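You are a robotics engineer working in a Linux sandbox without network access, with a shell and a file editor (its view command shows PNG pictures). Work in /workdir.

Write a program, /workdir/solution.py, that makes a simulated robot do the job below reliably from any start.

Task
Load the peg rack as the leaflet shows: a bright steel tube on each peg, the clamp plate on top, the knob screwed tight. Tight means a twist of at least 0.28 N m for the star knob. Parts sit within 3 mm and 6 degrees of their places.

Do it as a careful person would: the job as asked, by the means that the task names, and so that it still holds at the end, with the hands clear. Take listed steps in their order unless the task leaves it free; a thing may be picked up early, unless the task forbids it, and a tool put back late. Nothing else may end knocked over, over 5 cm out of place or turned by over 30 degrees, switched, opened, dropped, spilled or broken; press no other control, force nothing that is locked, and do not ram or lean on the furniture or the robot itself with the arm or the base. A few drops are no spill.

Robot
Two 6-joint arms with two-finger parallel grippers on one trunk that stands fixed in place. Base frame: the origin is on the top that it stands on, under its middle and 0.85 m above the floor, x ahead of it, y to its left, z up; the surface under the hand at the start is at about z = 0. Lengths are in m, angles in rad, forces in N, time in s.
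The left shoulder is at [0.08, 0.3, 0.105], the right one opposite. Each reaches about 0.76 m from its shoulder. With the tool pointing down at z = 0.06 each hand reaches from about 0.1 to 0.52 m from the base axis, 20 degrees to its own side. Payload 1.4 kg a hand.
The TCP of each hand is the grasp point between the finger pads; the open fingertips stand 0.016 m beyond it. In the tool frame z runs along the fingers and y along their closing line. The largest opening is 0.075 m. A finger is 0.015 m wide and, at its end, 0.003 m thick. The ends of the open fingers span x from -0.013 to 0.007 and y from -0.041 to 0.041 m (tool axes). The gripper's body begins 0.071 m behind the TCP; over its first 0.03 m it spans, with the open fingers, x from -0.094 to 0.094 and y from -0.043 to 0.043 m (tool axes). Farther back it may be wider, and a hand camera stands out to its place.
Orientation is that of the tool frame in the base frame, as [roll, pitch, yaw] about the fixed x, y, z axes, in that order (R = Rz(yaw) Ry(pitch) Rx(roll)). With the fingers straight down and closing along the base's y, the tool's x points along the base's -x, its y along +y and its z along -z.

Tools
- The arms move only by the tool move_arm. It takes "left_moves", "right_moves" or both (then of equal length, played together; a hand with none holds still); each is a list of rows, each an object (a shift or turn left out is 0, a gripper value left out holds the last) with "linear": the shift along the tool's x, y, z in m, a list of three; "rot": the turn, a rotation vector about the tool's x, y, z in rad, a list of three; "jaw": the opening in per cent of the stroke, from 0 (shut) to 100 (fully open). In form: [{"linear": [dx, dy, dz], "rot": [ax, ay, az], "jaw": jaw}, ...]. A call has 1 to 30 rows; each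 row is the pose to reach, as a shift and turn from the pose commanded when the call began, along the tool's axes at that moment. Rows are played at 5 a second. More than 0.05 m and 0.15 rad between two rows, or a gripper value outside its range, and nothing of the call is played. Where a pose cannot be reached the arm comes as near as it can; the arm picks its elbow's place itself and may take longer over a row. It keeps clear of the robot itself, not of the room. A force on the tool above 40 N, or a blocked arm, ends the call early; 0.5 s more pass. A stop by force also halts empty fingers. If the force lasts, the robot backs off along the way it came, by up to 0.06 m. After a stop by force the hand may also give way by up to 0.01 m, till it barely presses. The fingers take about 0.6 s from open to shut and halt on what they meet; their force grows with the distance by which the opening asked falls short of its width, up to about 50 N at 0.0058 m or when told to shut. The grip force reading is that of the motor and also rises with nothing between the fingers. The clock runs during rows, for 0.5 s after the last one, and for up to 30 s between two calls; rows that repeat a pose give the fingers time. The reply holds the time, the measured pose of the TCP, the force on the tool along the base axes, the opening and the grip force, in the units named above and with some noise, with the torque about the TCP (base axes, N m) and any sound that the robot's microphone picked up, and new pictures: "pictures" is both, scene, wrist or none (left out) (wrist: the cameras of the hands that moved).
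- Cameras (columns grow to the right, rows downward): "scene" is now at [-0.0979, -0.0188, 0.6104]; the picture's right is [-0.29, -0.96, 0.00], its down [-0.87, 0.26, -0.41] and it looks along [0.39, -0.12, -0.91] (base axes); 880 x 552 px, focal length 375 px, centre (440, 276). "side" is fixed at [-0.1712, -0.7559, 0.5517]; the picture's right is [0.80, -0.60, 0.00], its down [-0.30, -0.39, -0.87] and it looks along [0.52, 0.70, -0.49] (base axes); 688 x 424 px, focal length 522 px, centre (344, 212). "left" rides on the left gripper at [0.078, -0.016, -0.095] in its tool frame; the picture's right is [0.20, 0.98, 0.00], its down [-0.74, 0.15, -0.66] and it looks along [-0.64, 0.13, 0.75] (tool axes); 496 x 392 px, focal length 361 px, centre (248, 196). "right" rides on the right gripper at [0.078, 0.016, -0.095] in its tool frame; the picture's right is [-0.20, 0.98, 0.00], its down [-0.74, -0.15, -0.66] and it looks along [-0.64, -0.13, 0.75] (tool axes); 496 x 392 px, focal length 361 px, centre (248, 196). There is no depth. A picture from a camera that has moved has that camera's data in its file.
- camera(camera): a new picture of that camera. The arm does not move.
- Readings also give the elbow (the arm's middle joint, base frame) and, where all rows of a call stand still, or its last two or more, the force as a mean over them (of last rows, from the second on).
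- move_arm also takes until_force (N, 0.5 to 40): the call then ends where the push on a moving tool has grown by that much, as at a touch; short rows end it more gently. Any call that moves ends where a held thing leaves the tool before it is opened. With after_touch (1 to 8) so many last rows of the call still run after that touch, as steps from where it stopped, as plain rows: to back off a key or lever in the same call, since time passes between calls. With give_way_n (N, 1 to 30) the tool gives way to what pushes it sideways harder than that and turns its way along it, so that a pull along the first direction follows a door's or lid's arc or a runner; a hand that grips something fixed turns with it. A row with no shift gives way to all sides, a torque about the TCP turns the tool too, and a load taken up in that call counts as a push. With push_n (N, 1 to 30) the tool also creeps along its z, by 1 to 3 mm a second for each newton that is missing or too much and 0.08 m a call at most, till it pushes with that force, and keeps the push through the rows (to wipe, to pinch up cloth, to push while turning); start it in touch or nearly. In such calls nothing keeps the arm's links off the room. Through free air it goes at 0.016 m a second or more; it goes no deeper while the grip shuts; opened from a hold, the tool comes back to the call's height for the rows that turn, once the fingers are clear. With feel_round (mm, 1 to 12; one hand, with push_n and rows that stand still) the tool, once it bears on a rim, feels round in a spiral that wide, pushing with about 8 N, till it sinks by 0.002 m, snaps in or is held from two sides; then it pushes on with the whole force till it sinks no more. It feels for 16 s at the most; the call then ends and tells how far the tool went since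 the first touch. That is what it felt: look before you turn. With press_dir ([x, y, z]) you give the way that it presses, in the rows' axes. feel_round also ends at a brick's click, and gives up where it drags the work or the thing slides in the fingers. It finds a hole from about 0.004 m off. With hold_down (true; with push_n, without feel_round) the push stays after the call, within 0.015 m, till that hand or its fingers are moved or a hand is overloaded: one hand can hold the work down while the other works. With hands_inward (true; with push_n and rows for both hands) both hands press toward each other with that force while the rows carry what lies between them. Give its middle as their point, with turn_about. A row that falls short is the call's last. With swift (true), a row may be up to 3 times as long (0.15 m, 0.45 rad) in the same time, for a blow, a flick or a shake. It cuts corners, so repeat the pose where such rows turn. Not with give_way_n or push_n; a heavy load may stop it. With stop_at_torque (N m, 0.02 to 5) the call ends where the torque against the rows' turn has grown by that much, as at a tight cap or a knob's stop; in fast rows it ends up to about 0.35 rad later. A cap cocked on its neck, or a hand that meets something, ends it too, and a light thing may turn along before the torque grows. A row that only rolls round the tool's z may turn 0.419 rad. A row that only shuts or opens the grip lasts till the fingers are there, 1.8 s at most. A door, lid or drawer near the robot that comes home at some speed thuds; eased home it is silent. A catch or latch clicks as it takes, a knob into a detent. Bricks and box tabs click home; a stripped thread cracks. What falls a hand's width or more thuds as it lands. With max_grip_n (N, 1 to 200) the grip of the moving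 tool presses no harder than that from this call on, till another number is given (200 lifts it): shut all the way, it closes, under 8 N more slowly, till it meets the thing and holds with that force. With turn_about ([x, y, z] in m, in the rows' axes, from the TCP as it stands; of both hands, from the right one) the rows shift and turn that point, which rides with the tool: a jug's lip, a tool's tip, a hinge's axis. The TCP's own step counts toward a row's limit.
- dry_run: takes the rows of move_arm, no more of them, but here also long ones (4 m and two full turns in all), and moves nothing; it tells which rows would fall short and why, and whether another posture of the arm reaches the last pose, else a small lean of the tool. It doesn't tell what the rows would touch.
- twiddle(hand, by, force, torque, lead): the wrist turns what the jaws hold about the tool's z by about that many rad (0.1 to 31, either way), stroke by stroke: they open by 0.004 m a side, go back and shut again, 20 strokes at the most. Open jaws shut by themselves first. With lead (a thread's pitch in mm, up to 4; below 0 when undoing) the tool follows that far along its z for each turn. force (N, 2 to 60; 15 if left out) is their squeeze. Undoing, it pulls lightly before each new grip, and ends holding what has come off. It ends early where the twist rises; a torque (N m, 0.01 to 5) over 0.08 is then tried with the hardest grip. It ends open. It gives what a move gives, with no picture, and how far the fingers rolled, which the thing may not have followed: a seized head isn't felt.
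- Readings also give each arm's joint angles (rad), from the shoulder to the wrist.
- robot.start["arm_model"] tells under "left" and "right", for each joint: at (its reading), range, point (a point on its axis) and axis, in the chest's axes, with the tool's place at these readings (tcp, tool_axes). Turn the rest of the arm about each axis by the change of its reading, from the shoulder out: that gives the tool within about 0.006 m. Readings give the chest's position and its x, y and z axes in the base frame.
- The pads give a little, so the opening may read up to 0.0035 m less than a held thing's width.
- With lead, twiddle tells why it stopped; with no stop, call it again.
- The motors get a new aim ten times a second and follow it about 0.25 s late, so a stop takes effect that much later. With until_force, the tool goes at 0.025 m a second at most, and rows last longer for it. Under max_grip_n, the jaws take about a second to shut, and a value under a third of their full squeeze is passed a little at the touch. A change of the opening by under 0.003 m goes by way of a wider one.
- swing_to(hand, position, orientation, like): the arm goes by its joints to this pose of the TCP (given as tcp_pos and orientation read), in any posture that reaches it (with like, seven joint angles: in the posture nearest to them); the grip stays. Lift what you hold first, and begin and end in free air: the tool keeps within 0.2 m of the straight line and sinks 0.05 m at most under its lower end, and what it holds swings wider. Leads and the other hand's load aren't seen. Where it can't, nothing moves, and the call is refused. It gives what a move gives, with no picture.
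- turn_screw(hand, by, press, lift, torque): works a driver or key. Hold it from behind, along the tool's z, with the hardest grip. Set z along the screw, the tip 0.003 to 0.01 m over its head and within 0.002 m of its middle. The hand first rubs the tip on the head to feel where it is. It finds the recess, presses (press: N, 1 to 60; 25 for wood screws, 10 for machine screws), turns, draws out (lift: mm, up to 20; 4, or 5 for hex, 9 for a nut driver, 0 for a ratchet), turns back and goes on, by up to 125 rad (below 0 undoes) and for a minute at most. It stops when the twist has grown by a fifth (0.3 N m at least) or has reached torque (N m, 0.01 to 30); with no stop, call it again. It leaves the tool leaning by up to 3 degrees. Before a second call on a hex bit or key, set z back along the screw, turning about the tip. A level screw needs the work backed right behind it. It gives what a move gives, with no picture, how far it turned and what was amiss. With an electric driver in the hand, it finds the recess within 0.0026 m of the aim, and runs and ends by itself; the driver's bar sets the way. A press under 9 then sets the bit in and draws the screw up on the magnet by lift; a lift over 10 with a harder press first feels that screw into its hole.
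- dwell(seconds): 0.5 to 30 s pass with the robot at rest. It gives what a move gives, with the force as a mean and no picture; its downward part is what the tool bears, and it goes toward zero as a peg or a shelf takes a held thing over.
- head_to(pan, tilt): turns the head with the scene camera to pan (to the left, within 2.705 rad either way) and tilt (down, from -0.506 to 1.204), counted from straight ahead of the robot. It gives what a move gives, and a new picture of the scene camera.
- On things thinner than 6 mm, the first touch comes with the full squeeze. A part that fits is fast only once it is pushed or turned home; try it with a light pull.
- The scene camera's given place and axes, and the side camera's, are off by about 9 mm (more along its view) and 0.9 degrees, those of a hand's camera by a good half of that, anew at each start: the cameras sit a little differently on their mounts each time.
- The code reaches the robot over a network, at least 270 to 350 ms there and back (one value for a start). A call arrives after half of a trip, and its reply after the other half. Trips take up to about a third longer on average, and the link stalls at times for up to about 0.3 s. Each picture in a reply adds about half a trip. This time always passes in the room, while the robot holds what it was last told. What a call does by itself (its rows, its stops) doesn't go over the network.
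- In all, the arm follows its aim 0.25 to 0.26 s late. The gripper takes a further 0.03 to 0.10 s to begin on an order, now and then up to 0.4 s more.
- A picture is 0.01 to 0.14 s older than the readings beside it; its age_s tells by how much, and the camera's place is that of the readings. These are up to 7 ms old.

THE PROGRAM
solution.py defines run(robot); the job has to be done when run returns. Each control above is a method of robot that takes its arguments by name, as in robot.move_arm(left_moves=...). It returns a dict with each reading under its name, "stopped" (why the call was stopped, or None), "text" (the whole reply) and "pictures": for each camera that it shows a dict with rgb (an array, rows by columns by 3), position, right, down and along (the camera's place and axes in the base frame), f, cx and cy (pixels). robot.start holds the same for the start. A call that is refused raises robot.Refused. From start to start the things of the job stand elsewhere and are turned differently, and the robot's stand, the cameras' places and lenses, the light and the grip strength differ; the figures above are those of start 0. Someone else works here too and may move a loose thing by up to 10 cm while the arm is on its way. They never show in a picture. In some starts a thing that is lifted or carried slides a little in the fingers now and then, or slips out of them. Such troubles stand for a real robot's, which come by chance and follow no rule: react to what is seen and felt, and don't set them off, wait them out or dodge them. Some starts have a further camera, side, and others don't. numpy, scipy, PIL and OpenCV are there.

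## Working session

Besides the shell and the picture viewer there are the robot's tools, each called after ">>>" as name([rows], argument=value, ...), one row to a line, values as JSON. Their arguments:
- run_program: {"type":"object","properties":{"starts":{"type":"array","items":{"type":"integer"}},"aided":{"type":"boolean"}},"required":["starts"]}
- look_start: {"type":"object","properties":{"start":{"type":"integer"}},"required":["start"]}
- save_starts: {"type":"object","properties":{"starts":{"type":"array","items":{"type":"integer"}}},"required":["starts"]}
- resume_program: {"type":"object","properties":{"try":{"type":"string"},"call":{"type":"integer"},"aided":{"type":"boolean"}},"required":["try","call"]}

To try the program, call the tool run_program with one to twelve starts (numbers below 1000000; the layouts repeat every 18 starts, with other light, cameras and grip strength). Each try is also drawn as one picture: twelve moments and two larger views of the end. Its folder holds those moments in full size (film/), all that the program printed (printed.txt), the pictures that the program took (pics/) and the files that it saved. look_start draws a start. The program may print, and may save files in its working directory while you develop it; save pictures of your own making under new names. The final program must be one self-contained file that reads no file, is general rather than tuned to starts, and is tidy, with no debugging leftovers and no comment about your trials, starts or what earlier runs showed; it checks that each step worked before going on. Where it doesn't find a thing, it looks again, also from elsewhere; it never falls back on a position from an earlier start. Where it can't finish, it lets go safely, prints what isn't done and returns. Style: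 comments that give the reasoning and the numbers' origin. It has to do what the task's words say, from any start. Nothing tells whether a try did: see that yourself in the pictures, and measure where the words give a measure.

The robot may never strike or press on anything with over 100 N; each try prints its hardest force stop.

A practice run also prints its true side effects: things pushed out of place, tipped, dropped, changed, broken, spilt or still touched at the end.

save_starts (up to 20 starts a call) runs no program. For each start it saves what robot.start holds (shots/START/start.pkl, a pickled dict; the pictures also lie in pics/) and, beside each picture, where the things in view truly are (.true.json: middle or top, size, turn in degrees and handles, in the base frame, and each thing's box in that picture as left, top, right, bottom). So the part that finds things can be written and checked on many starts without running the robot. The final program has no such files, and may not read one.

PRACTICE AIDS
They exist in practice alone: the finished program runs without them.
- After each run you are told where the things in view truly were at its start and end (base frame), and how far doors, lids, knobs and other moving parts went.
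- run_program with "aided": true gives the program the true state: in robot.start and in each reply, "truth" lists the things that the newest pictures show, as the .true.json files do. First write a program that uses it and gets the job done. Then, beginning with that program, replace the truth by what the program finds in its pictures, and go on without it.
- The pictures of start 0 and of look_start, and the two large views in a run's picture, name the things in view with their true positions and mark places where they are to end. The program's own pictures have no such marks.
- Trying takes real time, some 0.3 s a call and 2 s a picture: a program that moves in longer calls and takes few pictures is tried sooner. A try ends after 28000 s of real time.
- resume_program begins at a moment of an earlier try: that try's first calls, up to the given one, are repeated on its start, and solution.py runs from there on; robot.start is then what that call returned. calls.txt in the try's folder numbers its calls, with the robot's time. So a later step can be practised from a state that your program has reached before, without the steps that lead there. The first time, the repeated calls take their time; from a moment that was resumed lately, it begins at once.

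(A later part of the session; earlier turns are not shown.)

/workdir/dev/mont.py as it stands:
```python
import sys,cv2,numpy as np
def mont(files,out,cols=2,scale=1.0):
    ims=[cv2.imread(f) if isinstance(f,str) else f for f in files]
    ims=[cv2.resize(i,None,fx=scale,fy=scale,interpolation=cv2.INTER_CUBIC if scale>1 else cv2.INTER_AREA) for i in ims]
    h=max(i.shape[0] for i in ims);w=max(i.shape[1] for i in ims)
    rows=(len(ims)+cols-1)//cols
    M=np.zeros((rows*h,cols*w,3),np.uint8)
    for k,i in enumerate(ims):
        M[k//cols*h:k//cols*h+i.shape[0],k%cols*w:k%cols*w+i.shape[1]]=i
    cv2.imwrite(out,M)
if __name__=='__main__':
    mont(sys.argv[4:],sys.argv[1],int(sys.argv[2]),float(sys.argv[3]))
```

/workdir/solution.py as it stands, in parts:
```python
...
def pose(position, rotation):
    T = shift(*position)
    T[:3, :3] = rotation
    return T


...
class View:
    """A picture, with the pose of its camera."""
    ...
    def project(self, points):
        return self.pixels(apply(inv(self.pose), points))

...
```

```bash
cd /workdir; dev/L 023_start5 7 | head -70; dev/L 023_start8 7 | head -50; tail -12 runs/023_start0/log.txt | cut -c1-250
```

```text
134 519 PLAN clamp plate right [ 0.211 -0.194 0.03 ] [-0.2 0. 1. ] -> True [ 0.284 -0.027 0.091] [0. 0. 1.] (0.81, 0.7, 0.02, -12) [ 0.82 -0.56 2.31 1.24 -0.11 -1.7 ] [ 0.94 0.25 1.35 1.36 -0.19 -1.02]
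136 539 again True [(0.84, array([-0.2, 2.8, -4.7]), array([-0.15, -0. , 0.99]))]
136 539 replan (0.9, 0.79, 0.02, -12) [ 0. -2. 21. 7. -4. -8.]
137 543 again True [(0.86, array([ 1.5, -0.6, 0.8]), array([-0.16, -0. , 0.99]))]
137 543 replan (1.08, 0.98, 0.02, -12) [ 1. 0. -1. 11. 9. 1.]
140 550 grip 0.0309 51.3
142 557 sight right x [-0.2 -0.8 -1.7 4.2 -3.1 0.7 0.3 -0.1 0.1 4.5 -2.2 0.1] n [ 15 49 0 55 58 11 1 147] [0.75 0.89 0. 0.93 0.81 0.92 0.5 0.74]
144 565 sight right x [ 0.5 -0.5 0.1 1.3 -1.2 3.8 -0.8 -0.1 0.9 -1.7 -2.8 -0.2] n [ 16 39 0 12 18 45 19 129] [0.89 0.87 0. 0.71 0.67 0.83 0.43 0.65]
145 571 over [ 0.2 -0.3 -0.8]
146 573 down 0.034 0.0344 [ 1. -0.6 -15.6] [4.0, 6.4, 2.3]
147 576 down -0.004 -0.002 [ 0.8 -1.4 -52. ] [1.3, 2.9, 4.2]
149 580 sight right x [ 0.5 -1. 1.5 2.7 2.4 3.5 0.1 -0.9 -4.4 2. 1.4 -0.3] n [ 16 17 0 24 26 8 9 175] [0.39 0.53 0. 0.75 0.58 0.44 0.75 0.83]
149 580 seated [ 0.1 -0.9 -4.4]
151 590 rack [-0.2 -0.7 2.4] 0.89
151 590 PLAN star knob right [ 0.339 -0.185 0.028] [-0. 0. 1.] -> True [ 0.284 -0.027 0.135] [0. 0. 1.] (0.71, 0.5, 0.1, 0) [ 0.32 0.18 1.77 1.13 -0.02 0.55] [ 1.06 0.21 1.43 1.42 -0.02 -1.8 ]
152 602 again True [(0.94, array([-7.1, 1.7, -0.5]), array([ 0., -0., 1.]))]
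152 602 replan (0.93, 0.72, 0.1, 0) [ 5. 1. 17. -11. -7. 38.]
154 608 again True [(0.95, array([ 0.4, 0.8, -0.4]), array([ 0., -0., 1.]))]
154 608 replan (1.0, 0.78, 0.1, 0) [ 1. 1. 0. 1. -1. 1.]
157 615 grip 0.0412 50.6
160 628 sight right x [-0.1 1.8 -1.3 -0.2 -4.1 -1.2 -4.2 -0.6 3.5 -0.7 -1.7 45.3] n [ 30 29 4 24 6 28 0 192 24] [0.65 0.83 0.24 0.63 0.35 0.67 0. 0.88 0.56]
161 633 sight right x [-0.3 1.1 0.2 -1. 0.4 -3.4 -0.9 -0.2 0.9 -0.8 -0.6 23.1] n [ 6 0 13 30 16 16 0 179 27] [0.33 0. 0.33 0.86 0.36 0.52 0. 0.88 0.63]
165 645 over [0.1 0.2 0.1]
166 647 down -0.004 0.0035 [-1. -2.4 -7.4] [1.7, 5.5, 5.8]
167 649 sight right x [-0.4 0.3 -0.1 -0. -0.9 -2. -0.2 -0.1 0.3 -0.7 -0.5 -3.2] n [ 6 0 14 29 15 22 0 179 28] [0.3 0. 0.32 0.83 0.31 0.61 0. 0.87 0.67]
168 654 sight right x [-0.1 -0.1 0.5 -0.3 1.7 -0.6 -0. 0. 0. -0.6 -0.4 1.5] n [ 3 0 13 26 14 14 0 176 28] [0.18 0. 0.31 0.79 0.3 0.44 0. 0.86 0.65]
169 658 over [-0.4 0.3 1.4]
170 660 down -0.004 0.0036 [-1. -2.3 -7.4] [1.4, 4.9, 7.4]
171 662 sight right x [-0.2 0.4 -0.6 0.7 -1.9 -1. 0. 0. -0. -0.5 -0.3 2.9] n [ 8 0 14 27 21 26 0 176 28] [0.42 0. 0.32 0.79 0.43 0.76 0. 0.85 0.65]
172 667 sight right x [ 0.7 -1.7 -0.9 3.3 0.8 4.9 0. -0. -0. -0.6 -0.5 -6.1] n [ 9 0 16 23 24 26 0 169 26] [0.56 0. 0.33 0.68 0.45 0.79 0. 0.86 0.62]
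175 676 over [-0.2 -0.3 -0. ]
176 678 down -0.004 0.0028 [-0.9 -1.7 -8.2] [3.0, 3.7, 7.7]
189 701 REPLY move_arm None ['heard: thud']
193 713 SETBACK the fingers missed the star knob
198 728 rack [-0.1 -0.7 3.6] 0.82
200 743 sight right x [-0.5 0.3 -0.2 -1. -1.4 -0.8] n [ 16 14 2 25 41 31 0 149 1] [0.84 0.93 0.25 0.93 0.77 0.67 0. 0.87 0.01]
205 753 SETBACK the fingers missed the star knob
210 768 rack [-0.1 -0.7 3.7] 0.81
212 781 sight right x [-0.1 0.1 0.2 -1.1 0.9 1.] n [ 12 10 2 24 34 35 0 134 1] [0.63 0.77 0.5 0.89 0.71 0.76 0. 0.79 0.01]
217 791 SETBACK the fingers missed the star knob
222 806 rack [-0.1 -0.7 3.7] 0.81
224 819 sight right x [-0.2 -0.3 -0.1 0.3 -0.7 1.] n [ 16 13 4 25 37 34 0 147 2] [0.84 0.81 0.67 0.93 0.7 0.74 0. 0.86 0.03]
229 829 SETBACK the fingers missed the star knob
234 845 rack [-0.1 -0.7 4.1] 0.82
236 857 sight right x [ 0.1 0.2 -0.3 -0.2 0.6 0.7] n [ 17 16 6 21 43 32 0 146 1] [0.89 1. 0.67 0.78 0.81 0.7 0. 0.84 0.01]
241 867 SETBACK the fingers missed the star knob
246 883 rack [-0.1 -0.7 4.4] 0.8
248 896 sight right x [-0.2 0.1 -0.5 0.1 -0.6 -1.1] n [ 19 19 7 20 43 33 1 144 1] [0.9 0.83 0.78 0.74 0.83 0.72 1. 0.83 0.01]
253 906 SETBACK the fingers missed the star knob
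258 921 rack [-0.2 -0.7 4.7] 0.8
260 934 sight right x [ 0.2 -0. -0.1 -0.3 -0.2 1.2] n [ 16 14 3 21 40 32 0 145 1] [0.8 0.82 0.33 0.78 0.77 0.7 0. 0.84 0.01]
265 944 SETBACK the fingers missed the star knob
270 960 rack [-0.1 -0.7 4.4] 0.8
272 973 sight right x [-0.1 -0.4 0.6 0.1 1.5 1.] n [ 13 13 5 21 41 37 0 145 1] [0.68 0.87 0.62 0.78 0.77 0.8 0. 0.84 0.01]
277 982 SETBACK the fingers missed the star knob
281 996 cpu 216
129 485 PLAN clamp plate right [ 0.341 -0.221 0.02 ] [ 0.1 -0. 1. ] -> True [ 0.267 -0.043 0.091] [0. 0. 1.] (0.8, 0.75, 0.02, -12) [ 0.25 0.25 1.69 1.18 -0.18 -0.53] [ 0.89 0.27 1.33 1.36 -0.13 -0.45]
130 504 again True [(0.86, array([-5.5, 4.3, 7.4]), array([0.16, 0. , 0.99]))]
130 504 replan (0.9, 0.85, 0.02, -12) [ -1. 7. 11. -11. 10. -8.]
131 507 again True [(0.86, array([ 0.9, 0.4, -0.3]), array([0.15, 0. , 0.99]))]
131 507 replan (0.97, 0.92, 0.02, -12) [-0. 1. 2. -4. 1. 9.]
134 514 grip 0.0311 56.0
136 523 sight right x [ 1.1 0.1 0.2 -0.3 2.9 1.9 0.2 -0. -0.1 1.9 0.1 -39.8] n [ 30 58 84 14 0 0 33 151] [0.83 0.94 0.82 0.58 0. 0. 0.94 0.73]
138 531 sight right x [-0.4 -0.7 -0.5 2.8 -1. -1.5 -0.1 -0. 0.1 -0.4 -1.2 -0.4] n [ 24 19 16 37 1 37 58 150] [0.83 0.9 0.76 0.84 1. 0.9 0.88 0.73]
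139 536 over [ 0.5 -0.2 -1.7]
140 538 down 0.034 0.0341 [ -1.2 0.4 -15.9] [5.7, 5.2, 2.1]
141 541 down -0.004 -0.0009 [ -1.7 0.6 -50.9] [3.6, 3.8, 6.2]
143 545 sight right x [-0.2 0.6 0.2 -2.2 0.5 -2.2 -0.2 -0.1 -0.9 4. -1. 2. ] n [ 27 24 20 25 0 0 23 173] [0.75 0.71 0.87 0.86 0. 0. 0.64 0.78]
143 545 seated [-0.2 -0.1 -0.9]
145 554 rack [-1. 0. -6.5] 0.88
145 554 PLAN star knob right [ 0.282 -0.395 0.016] [0. 0. 1.] -> True [ 0.267 -0.043 0.135] [0. 0. 1.] (0.87, 0.48, 0.31, 0) [-0.18 -0.1 2.14 1.12 -0.03 -1.7 ] [ 1. 0.24 1.41 1.49 -0.03 -1.74]
147 568 again True [(0.89, array([ 3.2, -3.1, 1.6]), array([ 0., -0., 1.]))]
147 568 replan (0.9, 0.52, 0.31, 0) [ 4. -5. 14. 7. 0. -20.]
148 571 again True [(0.87, array([ 1. , -1.5, 0.3]), array([-0., -0., 1.]))]
148 571 replan (0.99, 0.61, 0.31, 0) [ 1. -1. -1. 0. 1. -3.]
151 578 grip 0.0403 56.0
153 586 sight right x [-0.1 -0.5 -0.8 2.9 -2.3 3.5 -2.6 -0.8 3.4 -0.3 -1.1 12.9] n [ 21 25 25 22 27 32 0 211 21] [0.43 0.89 0.71 0.58 0.64 0.76 0. 0.88 0.58]
155 593 sight right x [-0.5 1.2 1. -1.8 1.8 -2.1 -0.3 -0. 0.4 -1. -0.7 9.3] n [ 3 0 29 26 33 22 0 176 20] [0.15 0. 0.88 0.49 0.72 0.69 0. 0.84 0.57]
156 598 over [-0.3 -0.6 -0.7]
157 599 down -0.004 0.0035 [-0.5 -1.1 -7.5] [2.3, 4.9, 5.7]
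175 635 SETBACK the fingers missed the star knob
180 650 rack [-1. 0.1 -5.1] 0.79
180 650 SETBACK no hand can turn the star knob
181 656 rack [-1. 0.1 -4.7] 0.79
181 656 SETBACK no hand can turn the star knob
182 661 rack [-1. 0.1 -4.8] 0.79
182 661 SETBACK no hand can turn the star knob
183 667 rack [-1. 0.1 -4.6] 0.8
183 667 SETBACK no hand can turn the star knob
184 672 rack [-1. 0.1 -4.8] 0.79
184 672 SETBACK no hand can turn the star knob
185 676 rack [-1. 0.1 -5. ] 0.79
185 676 SETBACK no hand can turn the star knob
186 681 rack [-1. 0.1 -4.9] 0.79
186 681 SETBACK no hand can turn the star knob
186 681 cpu 184
235   948 survey [('st', array([ 0.16 , -0.371,  0.016]), 0.9)]
235   948 SETBACK no hand can bring the star knob to the rack
236   956 rack [ 0.1 -1.8  3. ] 0.86
236   956 survey [('st', array([ 0.16 , -0.371,  0.016]), 0.9)]
236   956 SETBACK no hand can bring the star knob to the rack
237   965 rack [ 0.1 -1.8  2.9] 0.85
237   965 survey [('st', array([ 0.16 , -0.371,  0.016]), 0.9)]
237   965 SETBACK no hand can bring the star knob to the rack
238   973 rack [ 0.1 -1.8  3. ] 0.85
238   973 survey [('st', array([ 0.16 , -0.371,  0.016]), 0.9)]
238   973 SETBACK no hand can bring the star knob to the rack
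238   973 cpu 336
```

View /workdir/runs/023_start5/film.png

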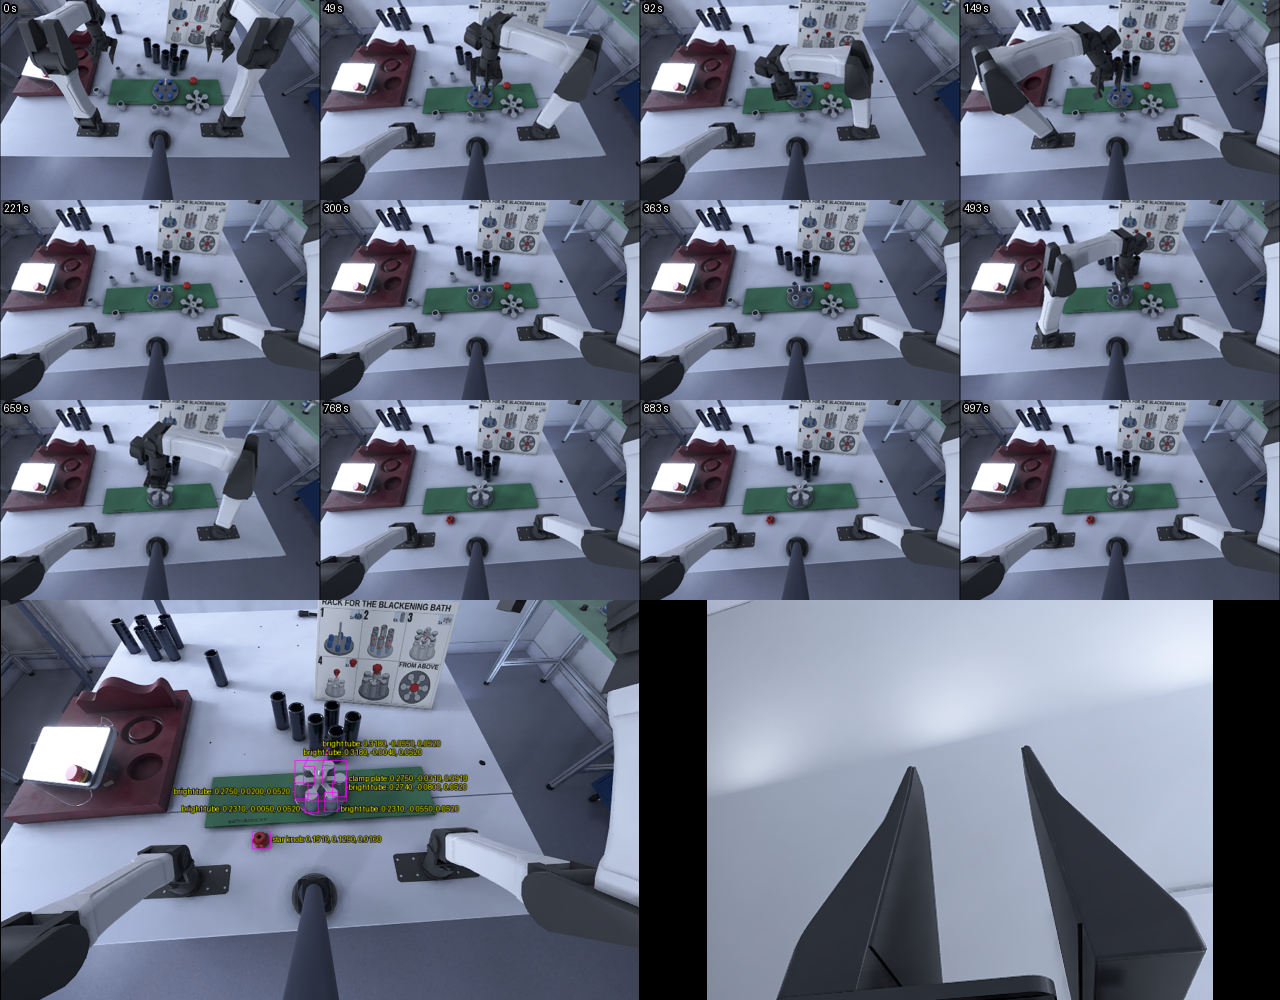

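```bash
cd /workdir; ls -la --time-style=full-iso runs/023_start*/log.txt runs/023_start*/d00* | cut -c30-120 | head -12; ls runs/023_start5 | tr '\n' ' ' | cut -c1-1500; rm -f v/m.png; python3 dev/mont.py v/m.png 2 0.7 runs/023_start5/d154_again.jpg runs/023_start5/d160_sight.jpg runs/023_start5/d161_sight.jpg runs/023_start8/d155_sight.jpg; for d in runs/02[01]*; do echo $d; grep -A14 "PLAN star" $d/log.txt | grep -E "sight|down|over" | cut -c1-220 | head -6; done
```

```text
98 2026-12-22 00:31:17.946325088 +0000 runs/023_start0/d006_survey.jpg
44 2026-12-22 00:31:44.402325999 +0000 runs/023_start0/d008_sight.jpg
27 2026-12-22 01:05:02.426394860 +0000 runs/023_start0/log.txt
37 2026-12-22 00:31:08.354324757 +0000 runs/023_start5/d006_survey.jpg
53 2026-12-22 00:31:33.946325639 +0000 runs/023_start5/d008_sight.jpg
36 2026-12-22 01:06:58.490398860 +0000 runs/023_start5/log.txt
70 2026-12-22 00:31:09.370324792 +0000 runs/023_start8/d006_survey.jpg
14 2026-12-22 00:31:32.570325592 +0000 runs/023_start8/d008_sight.jpg
23 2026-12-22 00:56:01.378147411 +0000 runs/023_start8/log.txt
calls.txt d006_survey.jpg d008_sight.jpg d010_sight.jpg d011_sight.jpg d012_again.jpg d013_again.jpg d018_sight.jpg d019_sight.jpg d025_sight.jpg d028_survey.jpg d029_sight.jpg d030_sight.jpg d032_sight.jpg d036_again.jpg d037_again.jpg d042_sight.jpg d044_sight.jpg d052_sight.jpg d055_survey.jpg d057_again.jpg d060_again.jpg d065_sight.jpg d067_sight.jpg d074_sight.jpg d077_survey.jpg d078_again.jpg d079_again.jpg d084_sight.jpg d086_sight.jpg d092_sight.jpg d094_survey.jpg d096_again.jpg d098_again.jpg d103_sight.jpg d105_sight.jpg d111_sight.jpg d114_survey.jpg d116_again.jpg d118_again.jpg d123_sight.jpg d125_sight.jpg d131_sight.jpg d134_survey.jpg d136_again.jpg d137_again.jpg d142_sight.jpg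 d144_sight.jpg d149_sight.jpg d151_survey.jpg d152_again.jpg d154_again.jpg d160_sight.jpg d161_sight.jpg d167_sight.jpg d168_sight.jpg d171_sight.jpg d172_sight.jpg d198_survey.jpg d200_sight.jpg d210_survey.jpg d212_sight.jpg d222_survey.jpg d224_sight.jpg d234_survey.jpg d236_sight.jpg d246_survey.jpg d248_sight.jpg d258_survey.jpg d260_sight.jpg d270_survey.jpg d272_sight.jpg film film.png log.txt pics printed.txt shots.pkl solution.py trail.pkl 
runs/020_start0
runs/020_start1
runs/020_start12
170   603 sight right x [ 0.8 -0.4  0.6 -0.4 -0.1  4.9 -2.5 -0.1  2.4 -0.1 -1.7 48.7] n [ 32  21  19   9   0  44   0 158  23] [0.8  0.55 0.86 0.9  0.   0.92 0.   0.87 0.77]
171   607 sight right x [ -0.5   0.9   0.5   0.2   1.4  -3.    0.1   0.1  -0.1  -0.8  -0.7 -12.3] n [ 12  14   5  22   2  32   0 147  20] [0.8  0.47 1.   0.81 0.4  0.78 0.   0.88 0.65]
175   617 over [-0.7  0.7 -0.1]
176   619 down -0.004 0.004 [-0.6 -0.8 -7. ] [0.7, 3.4, 6.9]
177   621 sight right x [-0.6  0.3  0.2 -0.6 -0.5 -3.5 -0.1 -0.   0.1 -0.6 -0.8 -1.4] n [ 10  13   4  30   4  39   0 142  21] [0.67 0.43 0.57 0.94 0.5  0.95 0.   0.86 0.68]
178   625 sight right x [ 0.4 -0.1 -0.2  0.7  1.1  1.9  0.3  0.2 -0.3 -0.8 -0.5  2. ] n [ 13  12   3  31   4  37   0 137  21] [1.   0.43 0.6  0.91 0.4  0.95 0.   0.85 0.68]
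runs/020_start2
runs/020_start3
runs/020_start6
171   575 over [-0.9 -0.5 -0.6]
172   577 down -0.004 -0.0007 [-0.6  0.1 -4.7] [0.3, 0.7, 5.8]
187   622 sight left x [ 0.3 -0.4 -1.6  4.  -4.4  2.9 -2.2 -0.   1.  -0.5  1.1 23.8] n [ 44  31  27  10   0  35  33 192  20] [0.94 0.94 0.73 0.77 0.   0.8  0.85 0.83 0.54]
188   626 sight left x [  0.1   1.5   0.6  -1.2   0.5  -1.2  -3.4   0.4   2.5   0.    0.3 -17.3] n [ 21  16  22  14   1  44  31 175  25] [0.84 0.89 0.69 0.4  1.   0.79 0.76 0.81 0.68]
190   633 over [-0.5  0.5 -0.5]
191   635 down -0.004 0.0039 [-0.2 -0.2 -7.2] [4.9, -0.4, 7.8]
runs/021_start3
```

View /workdir/v/m.png

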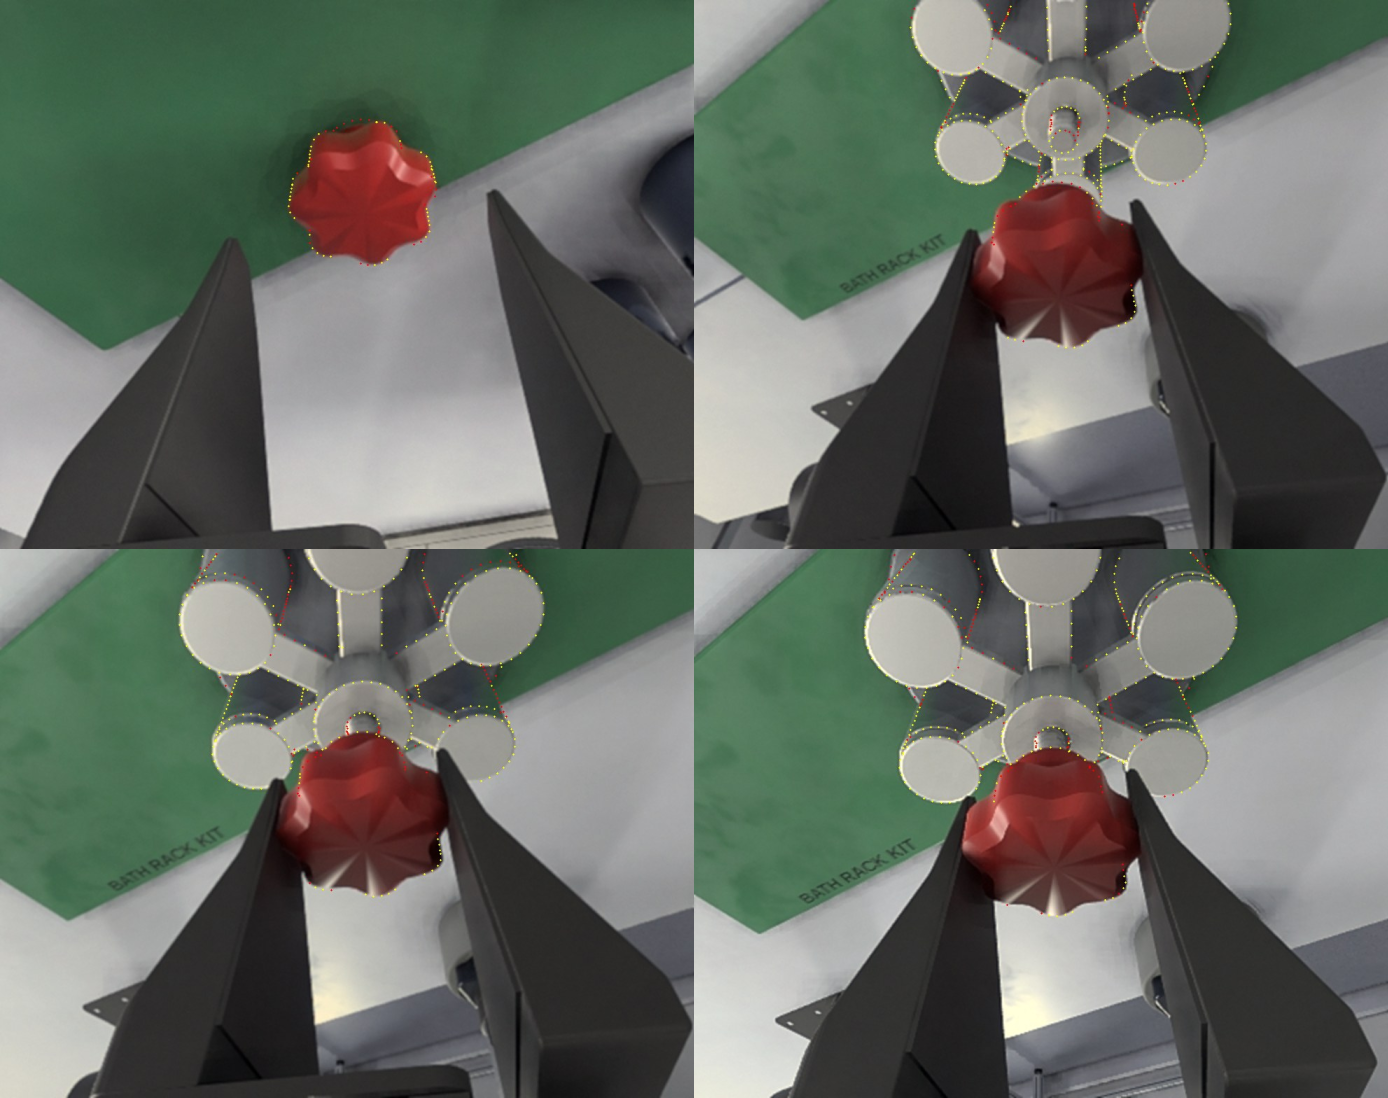

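```bash
cd /workdir/dev; cat > t10.py <<'E'
import sys,pickle,glob,numpy as np
sys.path.insert(0,'..')
from solution import *
np.set_printoptions(precision=1,suppress=True)
out=[]
for d in sorted(glob.glob('../runs/0[12]*')):
    try: S=pickle.load(open(d+'/shots.pkl','rb'))
    except Exception as e: continue
    for s in S:
        if s['name']=='sight' and s['extra'] and len(s['extra'])>=7 and s['extra'][4]=='star knob' and s['truth']:
            tr={t['name']:t for t in s['truth']}
            if 'star knob' not in tr or 'clamp plate' not in tr: continue
            P=s['poses']; things=s['extra'][3]
            camT=things[-1][1]@inv(P[-2])
            est=camT@P[-1]
            true=np.array(tr['star knob']['centre'])-tr['clamp plate']['centre']+things[-1][1][:3,3]
            tool=camT@inv(s['extra'][0])
            prior=(tool@s['extra'][5]) if s['extra'][6] else s['extra'][5]
            R=tool[:3,:3]
            print(d[8:],s['call'],s['extra'][6],'est-true',((est[:3,3]-true)@R*1000),'prior-true',((prior[:3,3]-true)@R*1000),'true rel plate',(true-things[-1][1][:3,3])*1000, {k:v for k,v in tr['star knob'].items() if k in('tilt','yaw')})
            out.append(dict(s=s,camT=camT,true=true,est=est))
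pickle.dump(out,open('knobdata.pkl','wb'))
print(tr['star knob'])
E
python3 t10.py
```

```text
016_start12 21 True est-true [ 2.  -0.1 -2.6] prior-true [ 3.  -0.4 -2.8] true rel plate [-4. -1. 54.] {'yaw': 21.0, 'tilt': 1}
016_start12 22 True est-true [ 2.1  0.2 -2.6] prior-true [ 2.1  0.1 -2.6] true rel plate [-2.  2. 52.] {'yaw': 21.0, 'tilt': 1}
016_start12 27 False est-true [ 0.2  0.1 -2. ] prior-true [ 0.  0. -1.] true rel plate [ 0.  0. 43.] {'yaw': 163.0, 'tilt': 0}
016_start12 33 False est-true [ 1.3 -0.2 -2. ] prior-true [ 1.   0.3 -3. ] true rel plate [ 1.  0. 42.] {'yaw': 19.0, 'tilt': 0}
017_start12 21 True est-true [ 1.8  0.7 -2.8] prior-true [ 2.3  0.4 -3. ] true rel plate [-3.  2. 54.] {'yaw': 20.0, 'tilt': 1}
017_start12 22 True est-true [ 1.5  0.1 -2.1] prior-true [ 1.8  0.1 -2.4] true rel plate [-2.  3. 52.] {'yaw': 20.0, 'tilt': 1}
017_start12 29 False est-true [ 1.6 -0.4 -1.9] prior-true [ 1.3 -0.5 -1. ] true rel plate [ 1. -1. 43.] {'yaw': 172.0, 'tilt': 0}
017_start12 36 False est-true [ 1.8 -0.2 -2.3] prior-true [ 1.5 -0.4 -2.9] true rel plate [ 1. -1. 42.] {'yaw': -44.0, 'tilt': 0}
017_start12 43 False est-true [ 1.8 -0.2 -2.5] prior-true [ 1.8 -0.2 -3.3] true rel plate [ 1. -1. 41.] {'yaw': 102.0, 'tilt': 0}
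017_start12 50 False est-true [ 1.9 -0.2 -2.7] prior-true [ 1.8 -0.2 -3.5] true rel plate [ 1. -1. 40.] {'yaw': -113.0, 'tilt': 0}
017_start12 71 False est-true [ 1.2 -0.6 -1.7] prior-true [ 1.1 -0.2 -2.7] true rel plate [ 1.  0. 40.] {'yaw': 52.0, 'tilt': 0}
018_start12 22 True est-true [ 1.6  0.4 -2.9] prior-true [ 3.1  0.2 -6. ] true rel plate [-4.  1. 51.] {'yaw': 21.0, 'tilt': 2}
018_start12 23 True est-true [ 2.   0.6 -2.9] prior-true [ 2.   0.6 -3. ] true rel plate [-2.  2. 52.] {'yaw': 22.0, 'tilt': 1}
018_start12 28 False est-true [ 1.3  0.6 -2.3] prior-true [ 0.9  0.4 -1. ] true rel plate [ 0. -1. 43.] {'yaw': 164.0, 'tilt': 0}
018_start12 35 False est-true [ 1.7 -0.2 -2.4] prior-true [ 1.6 -0.3 -3.3] true rel plate [ 1. -1. 42.] {'yaw': -51.0, 'tilt': 0}
018_start12 42 False est-true [ 1.8 -0.2 -2.5] prior-true [ 1.7 -0.2 -3.4] true rel plate [ 1. -1. 41.] {'yaw': 94.0, 'tilt': 0}
018_start12 49 False est-true [ 1.9 -0.3 -2.5] prior-true [ 1.8 -0.3 -3.5] true rel plate [ 1. -1. 40.] {'yaw': -121.0, 'tilt': 0}
018_start12 56 False est-true [ 2.  -0.3 -1.6] prior-true [ 1.9 -0.3 -2.5] true rel plate [ 1. -1. 40.] {'yaw': 24.0, 'tilt': 0}
018_start12 63 False est-true [ 1.9 -0.3 -1.7] prior-true [ 2.  -0.3 -2.6] true rel plate [ 1. -1. 39.] {'yaw': 168.0, 'tilt': 0}
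018_start12 70 False est-true [ 1.8 -0.2 -1.7] prior-true [ 1.8 -0.3 -2.8] true rel plate [ 1. -1. 38.] {'yaw': -46.0, 'tilt': 0}
018_start12 77 False est-true [ 1.8 -0.1 -1.9] prior-true [ 1.8 -0.2 -2.7] true rel plate [ 1. -1. 37.] {'yaw': 99.0, 'tilt': 0}
018_start12 115 False est-true [ 1.5  0.9 -1.9] prior-true [ 1.4  0.9 -2.9] true rel plate [ 0. -1. 36.] {'yaw': -118.0, 'tilt': 0}
018_start12 153 False est-true [ 1.1 -0.6 -2.2] prior-true [ 1.  -0.4 -2.9] true rel plate [ 1.  0. 35.] {'yaw': 29.0, 'tilt': 0}
018_start12 191 False est-true [-0.6  0.1  0.1] prior-true [-0.6  0.9 -2.2] true rel plate [-1.  1. 35.] {'yaw': -180.0, 'tilt': 0}
019_start5 152 True est-true [0.9 0.5 1.1] prior-true [ 0.1  0.5 -0.5] true rel plate [-3.  0. 58.] {'yaw': 150.0, 'tilt': 1}
019_start5 153 True est-true [ 1.2  0.6 -0.1] prior-true [ 1.2  0.6 -0.2] true rel plate [-2.  2. 54.] {'yaw': 151.0, 'tilt': 1}
019_start5 168 False est-true [ 0.4 -0.1  0.9] prior-true [ 0.  0. -1.] true rel plate [ 0.  0. 43.] {'yaw': -68.0, 'tilt': 0}
019_start5 186 False est-true [ 0.6 -0.1  0.6] prior-true [ 0.4 -0.2 -0.1] true rel plate [ 0.  0. 42.] {'yaw': 63.0, 'tilt': 0}
019_start5 204 False est-true [ 0.7 -0.1  0.4] prior-true [ 0.5 -0.1 -0.4] true rel plate [ 0.  0. 41.] {'yaw': -175.0, 'tilt': 0}
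019_start5 222 False est-true [1.  0.1 0.2] prior-true [ 0.7 -0.1 -0.6] true rel plate [ 0.  0. 40.] {'yaw': -52.0, 'tilt': 0}
019_start5 240 False est-true [ 1.1  0.  -0.1] prior-true [ 0.9  0.1 -0.8] true rel plate [ 0.  0. 39.] {'yaw': 69.0, 'tilt': 0}
019_start5 258 False est-true [ 1.3  0.1 -0.2] prior-true [ 1.1  0.1 -1. ] true rel plate [ 0.  0. 38.] {'yaw': -167.0, 'tilt': 0}
019_start5 276 False est-true [ 2.2  0.5 -0.3] prior-true [ 2.2  0.4 -1.2] true rel plate [ 0. -1. 37.] {'yaw': -45.0, 'tilt': 0}
019_start5 294 False est-true [ 2.2  0.5 -0.1] prior-true [ 2.2  0.5 -1.3] true rel plate [ 0. -1. 36.] {'yaw': 75.0, 'tilt': 0}
019_start5 312 False est-true [ 1.3  0.2 -0.2] prior-true [ 1.2  0.2 -1.2] true rel plate [ 0.  0. 35.] {'yaw': -161.0, 'tilt': 0}
019_start5 321 False est-true [-1.3  0.1  3. ] prior-true [-1.4  0.1 -0.2] true rel plate [ 0.  0. 35.] {'yaw': 135.0, 'tilt': 0}
020_start12 170 True est-true [-0.4 -1.6  1.5] prior-true [ 2.1 -1.5 -0.8] true rel plate [-4. -1. 91.] {'yaw': 20.0, 'tilt': 7}
020_start12 171 True est-true [ 0.3 -0.6  1. ] prior-true [ 0.2 -0.7  1.1] true rel plate [-1.  2. 57.] {'yaw': 21.0, 'tilt': 1}
020_start12 177 True est-true [-0.9 -1.1  2.1] prior-true [-0.8 -1.1  2. ] true rel plate [-1. -2. 60.] {'yaw': 21.0, 'tilt': 1}
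020_start12 178 True est-true [-0.2 -0.2  1.3] prior-true [-0.5 -0.4  1.6] true rel plate [ 1. -1. 57.] {'yaw': 21.0, 'tilt': 1}
020_start12 182 True est-true [ 0.1 -1.   1.9] prior-true [ 0.1 -1.   1.9] true rel plate [-2. -3. 58.] {'yaw': 21.0, 'tilt': 1}
020_start12 183 True est-true [-0.5 -0.3  1.3] prior-true [-0.5 -0.2  1.1] true rel plate [ 0. -1. 57.] {'yaw': 21.0, 'tilt': 1}
020_start12 199 False est-true [0.8 0.7 0.5] prior-true [-0.1  1.  -1. ] true rel plate [-1.  0. 43.] {'yaw': 146.0, 'tilt': 0}
020_start12 217 False est-true [ 1.4 -0.4 -0.1] prior-true [ 1.  -0.2 -0.5] true rel plate [ 0.  0. 42.] {'yaw': -89.0, 'tilt': 0}
020_start12 235 False est-true [ 1.3  0.7 -0.6] prior-true [ 1.2  0.5 -1.1] true rel plate [-1.  0. 41.] {'yaw': 35.0, 'tilt': 0}
020_start12 253 False est-true [ 1.4 -0.3 -0.5] prior-true [ 1.5 -0.2 -1.6] true rel plate [ 0.  0. 40.] {'yaw': 157.0, 'tilt': 0}
020_start12 271 False est-true [ 1.6 -0.2 -0.8] prior-true [ 1.4 -0.4 -1.5] true rel plate [ 0.  0. 39.] {'yaw': -80.0, 'tilt': 0}
020_start12 289 False est-true [ 1.3  0.7 -0.6] prior-true [ 1.4  0.8 -1.8] true rel plate [-1.  0. 38.] {'yaw': 43.0, 'tilt': 0}
020_start12 307 False est-true [ 1.3  0.6 -0.6] prior-true [ 1.3  0.8 -1.6] true rel plate [-1.  0. 37.] {'yaw': 167.0, 'tilt': 0}
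020_start12 325 False est-true [ 1.4  0.7 -0.7] prior-true [ 1.3  0.5 -1.6] true rel plate [-1.  0. 36.] {'yaw': -72.0, 'tilt': 0}
020_start12 343 False est-true [ 1.4  0.7 -0.8] prior-true [ 1.4  0.7 -1.7] true rel plate [-1.  0. 35.] {'yaw': 49.0, 'tilt': 0}
020_start12 351 False est-true [-1.1 -0.8  2. ] prior-true [-1.1 -1.1 -0.8] true rel plate [-1.  0. 35.] {'yaw': 6.0, 'tilt': 0}
020_start12 359 False est-true [ 1.1 -0.3  0.4] prior-true [ 0.9 -0.5 -0. ] true rel plate [-1.  0. 35.] {'yaw': 6.0, 'tilt': 0}
020_start12 360 False est-true [ 1.3 -0.3  0.3] prior-true [ 1.1 -0.3  0.4] true rel plate [-1.  0. 35.] {'yaw': 6.0, 'tilt': 0}
020_start12 365 False est-true [ 1.1 -0.6 -3.5] prior-true [ 1.2 -0.6  0.3] true rel plate [-1.  0. 35.] {'yaw': -7.0, 'tilt': 0}
020_start12 365 False est-true [ 1.3 -0.3  0.3] prior-true [ 1.3 -0.4  0.3] true rel plate [-1.  0. 35.] {'yaw': -7.0, 'tilt': 0}
020_start6 187 True est-true [ 2.   0.5 -0.1] prior-true [ 4.2  0.5 -1.1] true rel plate [ 2.  1. 93.] {'yaw': 54.0, 'tilt': 7}
020_start6 188 True est-true [-1.3  0.9  1.9] prior-true [ 2.1  0.5 -0.6] true rel plate [ 4.  2. 54.] {'yaw': 54.0, 'tilt': 0}
020_start6 192 True est-true [-1.8  1.   2.5] prior-true [-1.3  1.   1.9] true rel plate [-3.  0. 60.] {'yaw': 54.0, 'tilt': 0}
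020_start6 193 True est-true [-2.3  1.2  2.7] prior-true [-2.5  1.   2.9] true rel plate [-2. -3. 59.] {'yaw': 54.0, 'tilt': 0}
020_start6 196 True est-true [-2.1  1.5  2.5] prior-true [-1.8  1.5  2. ] true rel plate [-3. -2. 60.] {'yaw': 54.0, 'tilt': 0}
020_start6 197 True est-true [-1.9  1.6  2.1] prior-true [-2.1  1.6  2.4] true rel plate [-2. -3. 58.] {'yaw': 54.0, 'tilt': 0}
020_start6 201 True est-true [-2.4  1.4  3. ] prior-true [-1.7  1.3  2.1] true rel plate [-3.  0. 61.] {'yaw': 54.0, 'tilt': 0}
020_start6 202 True est-true [-2.2  1.   2.7] prior-true [-2.6  1.   3.5] true rel plate [-2.  0. 59.] {'yaw': 54.0, 'tilt': 0}
020_start6 216 False est-true [ 0.2 -0.3  1.7] prior-true [-0.  0. -1.] true rel plate [ 0.  0. 43.] {'yaw': -127.0, 'tilt': 0}
020_start6 224 False est-true [0.2 0.2 0.5] prior-true [0. 0. 0.] true rel plate [ 0.  0. 43.] {'yaw': -126.0, 'tilt': 0}
020_start6 225 False est-true [0.3 0.2 0.4] prior-true [0.2 0.2 0.5] true rel plate [ 0.  0. 43.] {'yaw': -126.0, 'tilt': 0}
020_start6 242 False est-true [-0.9  0.5  1.7] prior-true [-0.9  0.8 -0.6] true rel plate [ 0.  1. 42.] {'yaw': 32.0, 'tilt': 0}
020_start6 250 False est-true [ 1.  -0.4  0.4] prior-true [ 0.8 -0.6  0. ] true rel plate [ 0.  1. 42.] {'yaw': 33.0, 'tilt': 0}
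020_start6 251 False est-true [ 1.3 -0.4  0. ] prior-true [ 1.  -0.4  0.4] true rel plate [ 0.  1. 42.] {'yaw': 34.0, 'tilt': 0}
020_start6 269 False est-true [-1.   0.8  2.7] prior-true [-1.1  0.8  0. ] true rel plate [ 0.  1. 42.] {'yaw': 168.0, 'tilt': 0}
020_start6 287 False est-true [-1.   0.5  2.8] prior-true [-1.   0.8  1.7] true rel plate [ 0.  1. 41.] {'yaw': -73.0, 'tilt': 0}
020_start6 295 False est-true [ 1.  -0.3  1.2] prior-true [ 0.8 -0.6 -0. ] true rel plate [ 0.  1. 41.] {'yaw': -73.0, 'tilt': 0}
020_start6 296 False est-true [ 1.  -0.3  1.2] prior-true [ 1.  -0.3  1.2] true rel plate [ 0.  1. 41.] {'yaw': -73.0, 'tilt': 0}
020_start6 313 False est-true [-0.3 -0.4  2.6] prior-true [-0.3 -0.3  0.2] true rel plate [ 0.  0. 40.] {'yaw': 49.0, 'tilt': 0}
020_start6 331 False est-true [-0.2 -0.1  2.5] prior-true [-0.3 -0.4  1.6] true rel plate [ 0.  0. 39.] {'yaw': 168.0, 'tilt': 0}
020_start6 349 False est-true [-0.1 -0.4  2.8] prior-true [-0.2 -0.1  1.5] true rel plate [ 0.  0. 38.] {'yaw': -64.0, 'tilt': 0}
020_start6 356 False est-true [-0.7  0.   2.9] prior-true [-0.9 -0.5 -0. ] true rel plate [ 0.  0. 38.] {'yaw': -64.0, 'tilt': 0}
020_start6 357 False est-true [-0.7  0.3  2.5] prior-true [-0.7  0.   2.9] true rel plate [ 0.  0. 38.] {'yaw': -64.0, 'tilt': 0}
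020_start6 374 False est-true [0.2 0.1 2.2] prior-true [0.3 0.7 1.5] true rel plate [ 0.  0. 37.] {'yaw': 56.0, 'tilt': 0}
020_start6 392 False est-true [ 0.3 -0.3  2.2] prior-true [0.2 0.1 1.2] true rel plate [ 0.  0. 36.] {'yaw': 177.0, 'tilt': 0}
020_start6 405 False est-true [0.5 0.2 1.5] prior-true [0.3 0.3 1.2] true rel plate [ 0.  0. 35.] {'yaw': 32.0, 'tilt': 0}
023_start5 160 True est-true [-1.7 -0.3  3. ] prior-true [ 2.5  0.2 -0.5] true rel plate [-3.  1. 94.] {'yaw': 122.0, 'tilt': 4}
023_start5 161 True est-true [-1.9 -0.   2.9] prior-true [-1.   0.2  1.9] true rel plate [ 1.  1. 59.] {'yaw': 122.0, 'tilt': 0}
023_start5 167 True est-true [-2.6 -0.7  3.9] prior-true [-2.4 -0.6  3.6] true rel plate [ 1. -4. 64.] {'yaw': 122.0, 'tilt': 0}
023_start5 168 True est-true [-2.8 -0.6  3.6] prior-true [-2.8 -0.6  3.6] true rel plate [ 2. -2. 61.] {'yaw': 122.0, 'tilt': 0}
023_start5 171 True est-true [-2.4 -0.8  4.2] prior-true [-2.4 -0.8  4.2] true rel plate [ 1. -4. 63.] {'yaw': 122.0, 'tilt': 1}
023_start5 172 True est-true [-2.3 -0.9  3.6] prior-true [-2.3 -0.9  3.7] true rel plate [ 3. -3. 58.] {'yaw': 122.0, 'tilt': 1}
023_start8 153 True est-true [-2.9 -0.2  2.7] prior-true [-0.2  0.6 -0.7] true rel plate [ 2. -1. 92.] {'yaw': -94.0, 'tilt': 7}
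023_start8 155 True est-true [-2.7  0.2  3.1] prior-true [-2.3  0.3  2.6] true rel plate [ 1.  1. 58.] {'yaw': -94.0, 'tilt': 1}
{'name': 'star knob', 'centre': [0.275, -0.03, 0.149], 'size': [0.042, 0.041, 0.032], 'yaw': -94.0, 'tilt': 1, 'foot_top_z': [0.133, 0.165]}
```

```bash
cd /workdir/dev; cat > t11.py <<'E'
import sys,pickle,glob,numpy as np,cv2
sys.path.insert(0,'..')
from solution import *
D=pickle.load(open('knobdata.pkl','rb'))
tiles=[]
for i in [0,3,23,24,35,36,50,52,56,57,66,len(D)-1]:
    d=D[i]; s=d['s']; v=View(s['pic']); v.pose=d['camT']
    c=v.project(d['true'][None])[0]; k=.03*v.focal/norm(d['true']-v.pose[:3,3])
    M=np.array([[k/170,0,c[0]-k],[0,k/170,c[1]-k]])
    tiles.append(cv2.warpAffine(s['pic']['rgb'][...,::-1].copy(),M,(340,340),flags=cv2.INTER_CUBIC|cv2.WARP_INVERSE_MAP))
cv2.imwrite('../v/m.png',np.vstack([np.hstack(tiles[i:i+4]) for i in (0,4,8)]))
E
rm -f ../v/m.png; python3 t11.py; ls ../shots | tr '\n' ' '
```

```text
0 1 10 11 12 13 14 15 16 17 18 19 2 20 21 22 23 24 25 26 27 28 29 3 30 31 32 33 34 35 36 37 38 39 4 40 41 42 43 44 45 46 47 48 49 5 50 51 52 53 6 7 8 9 
```

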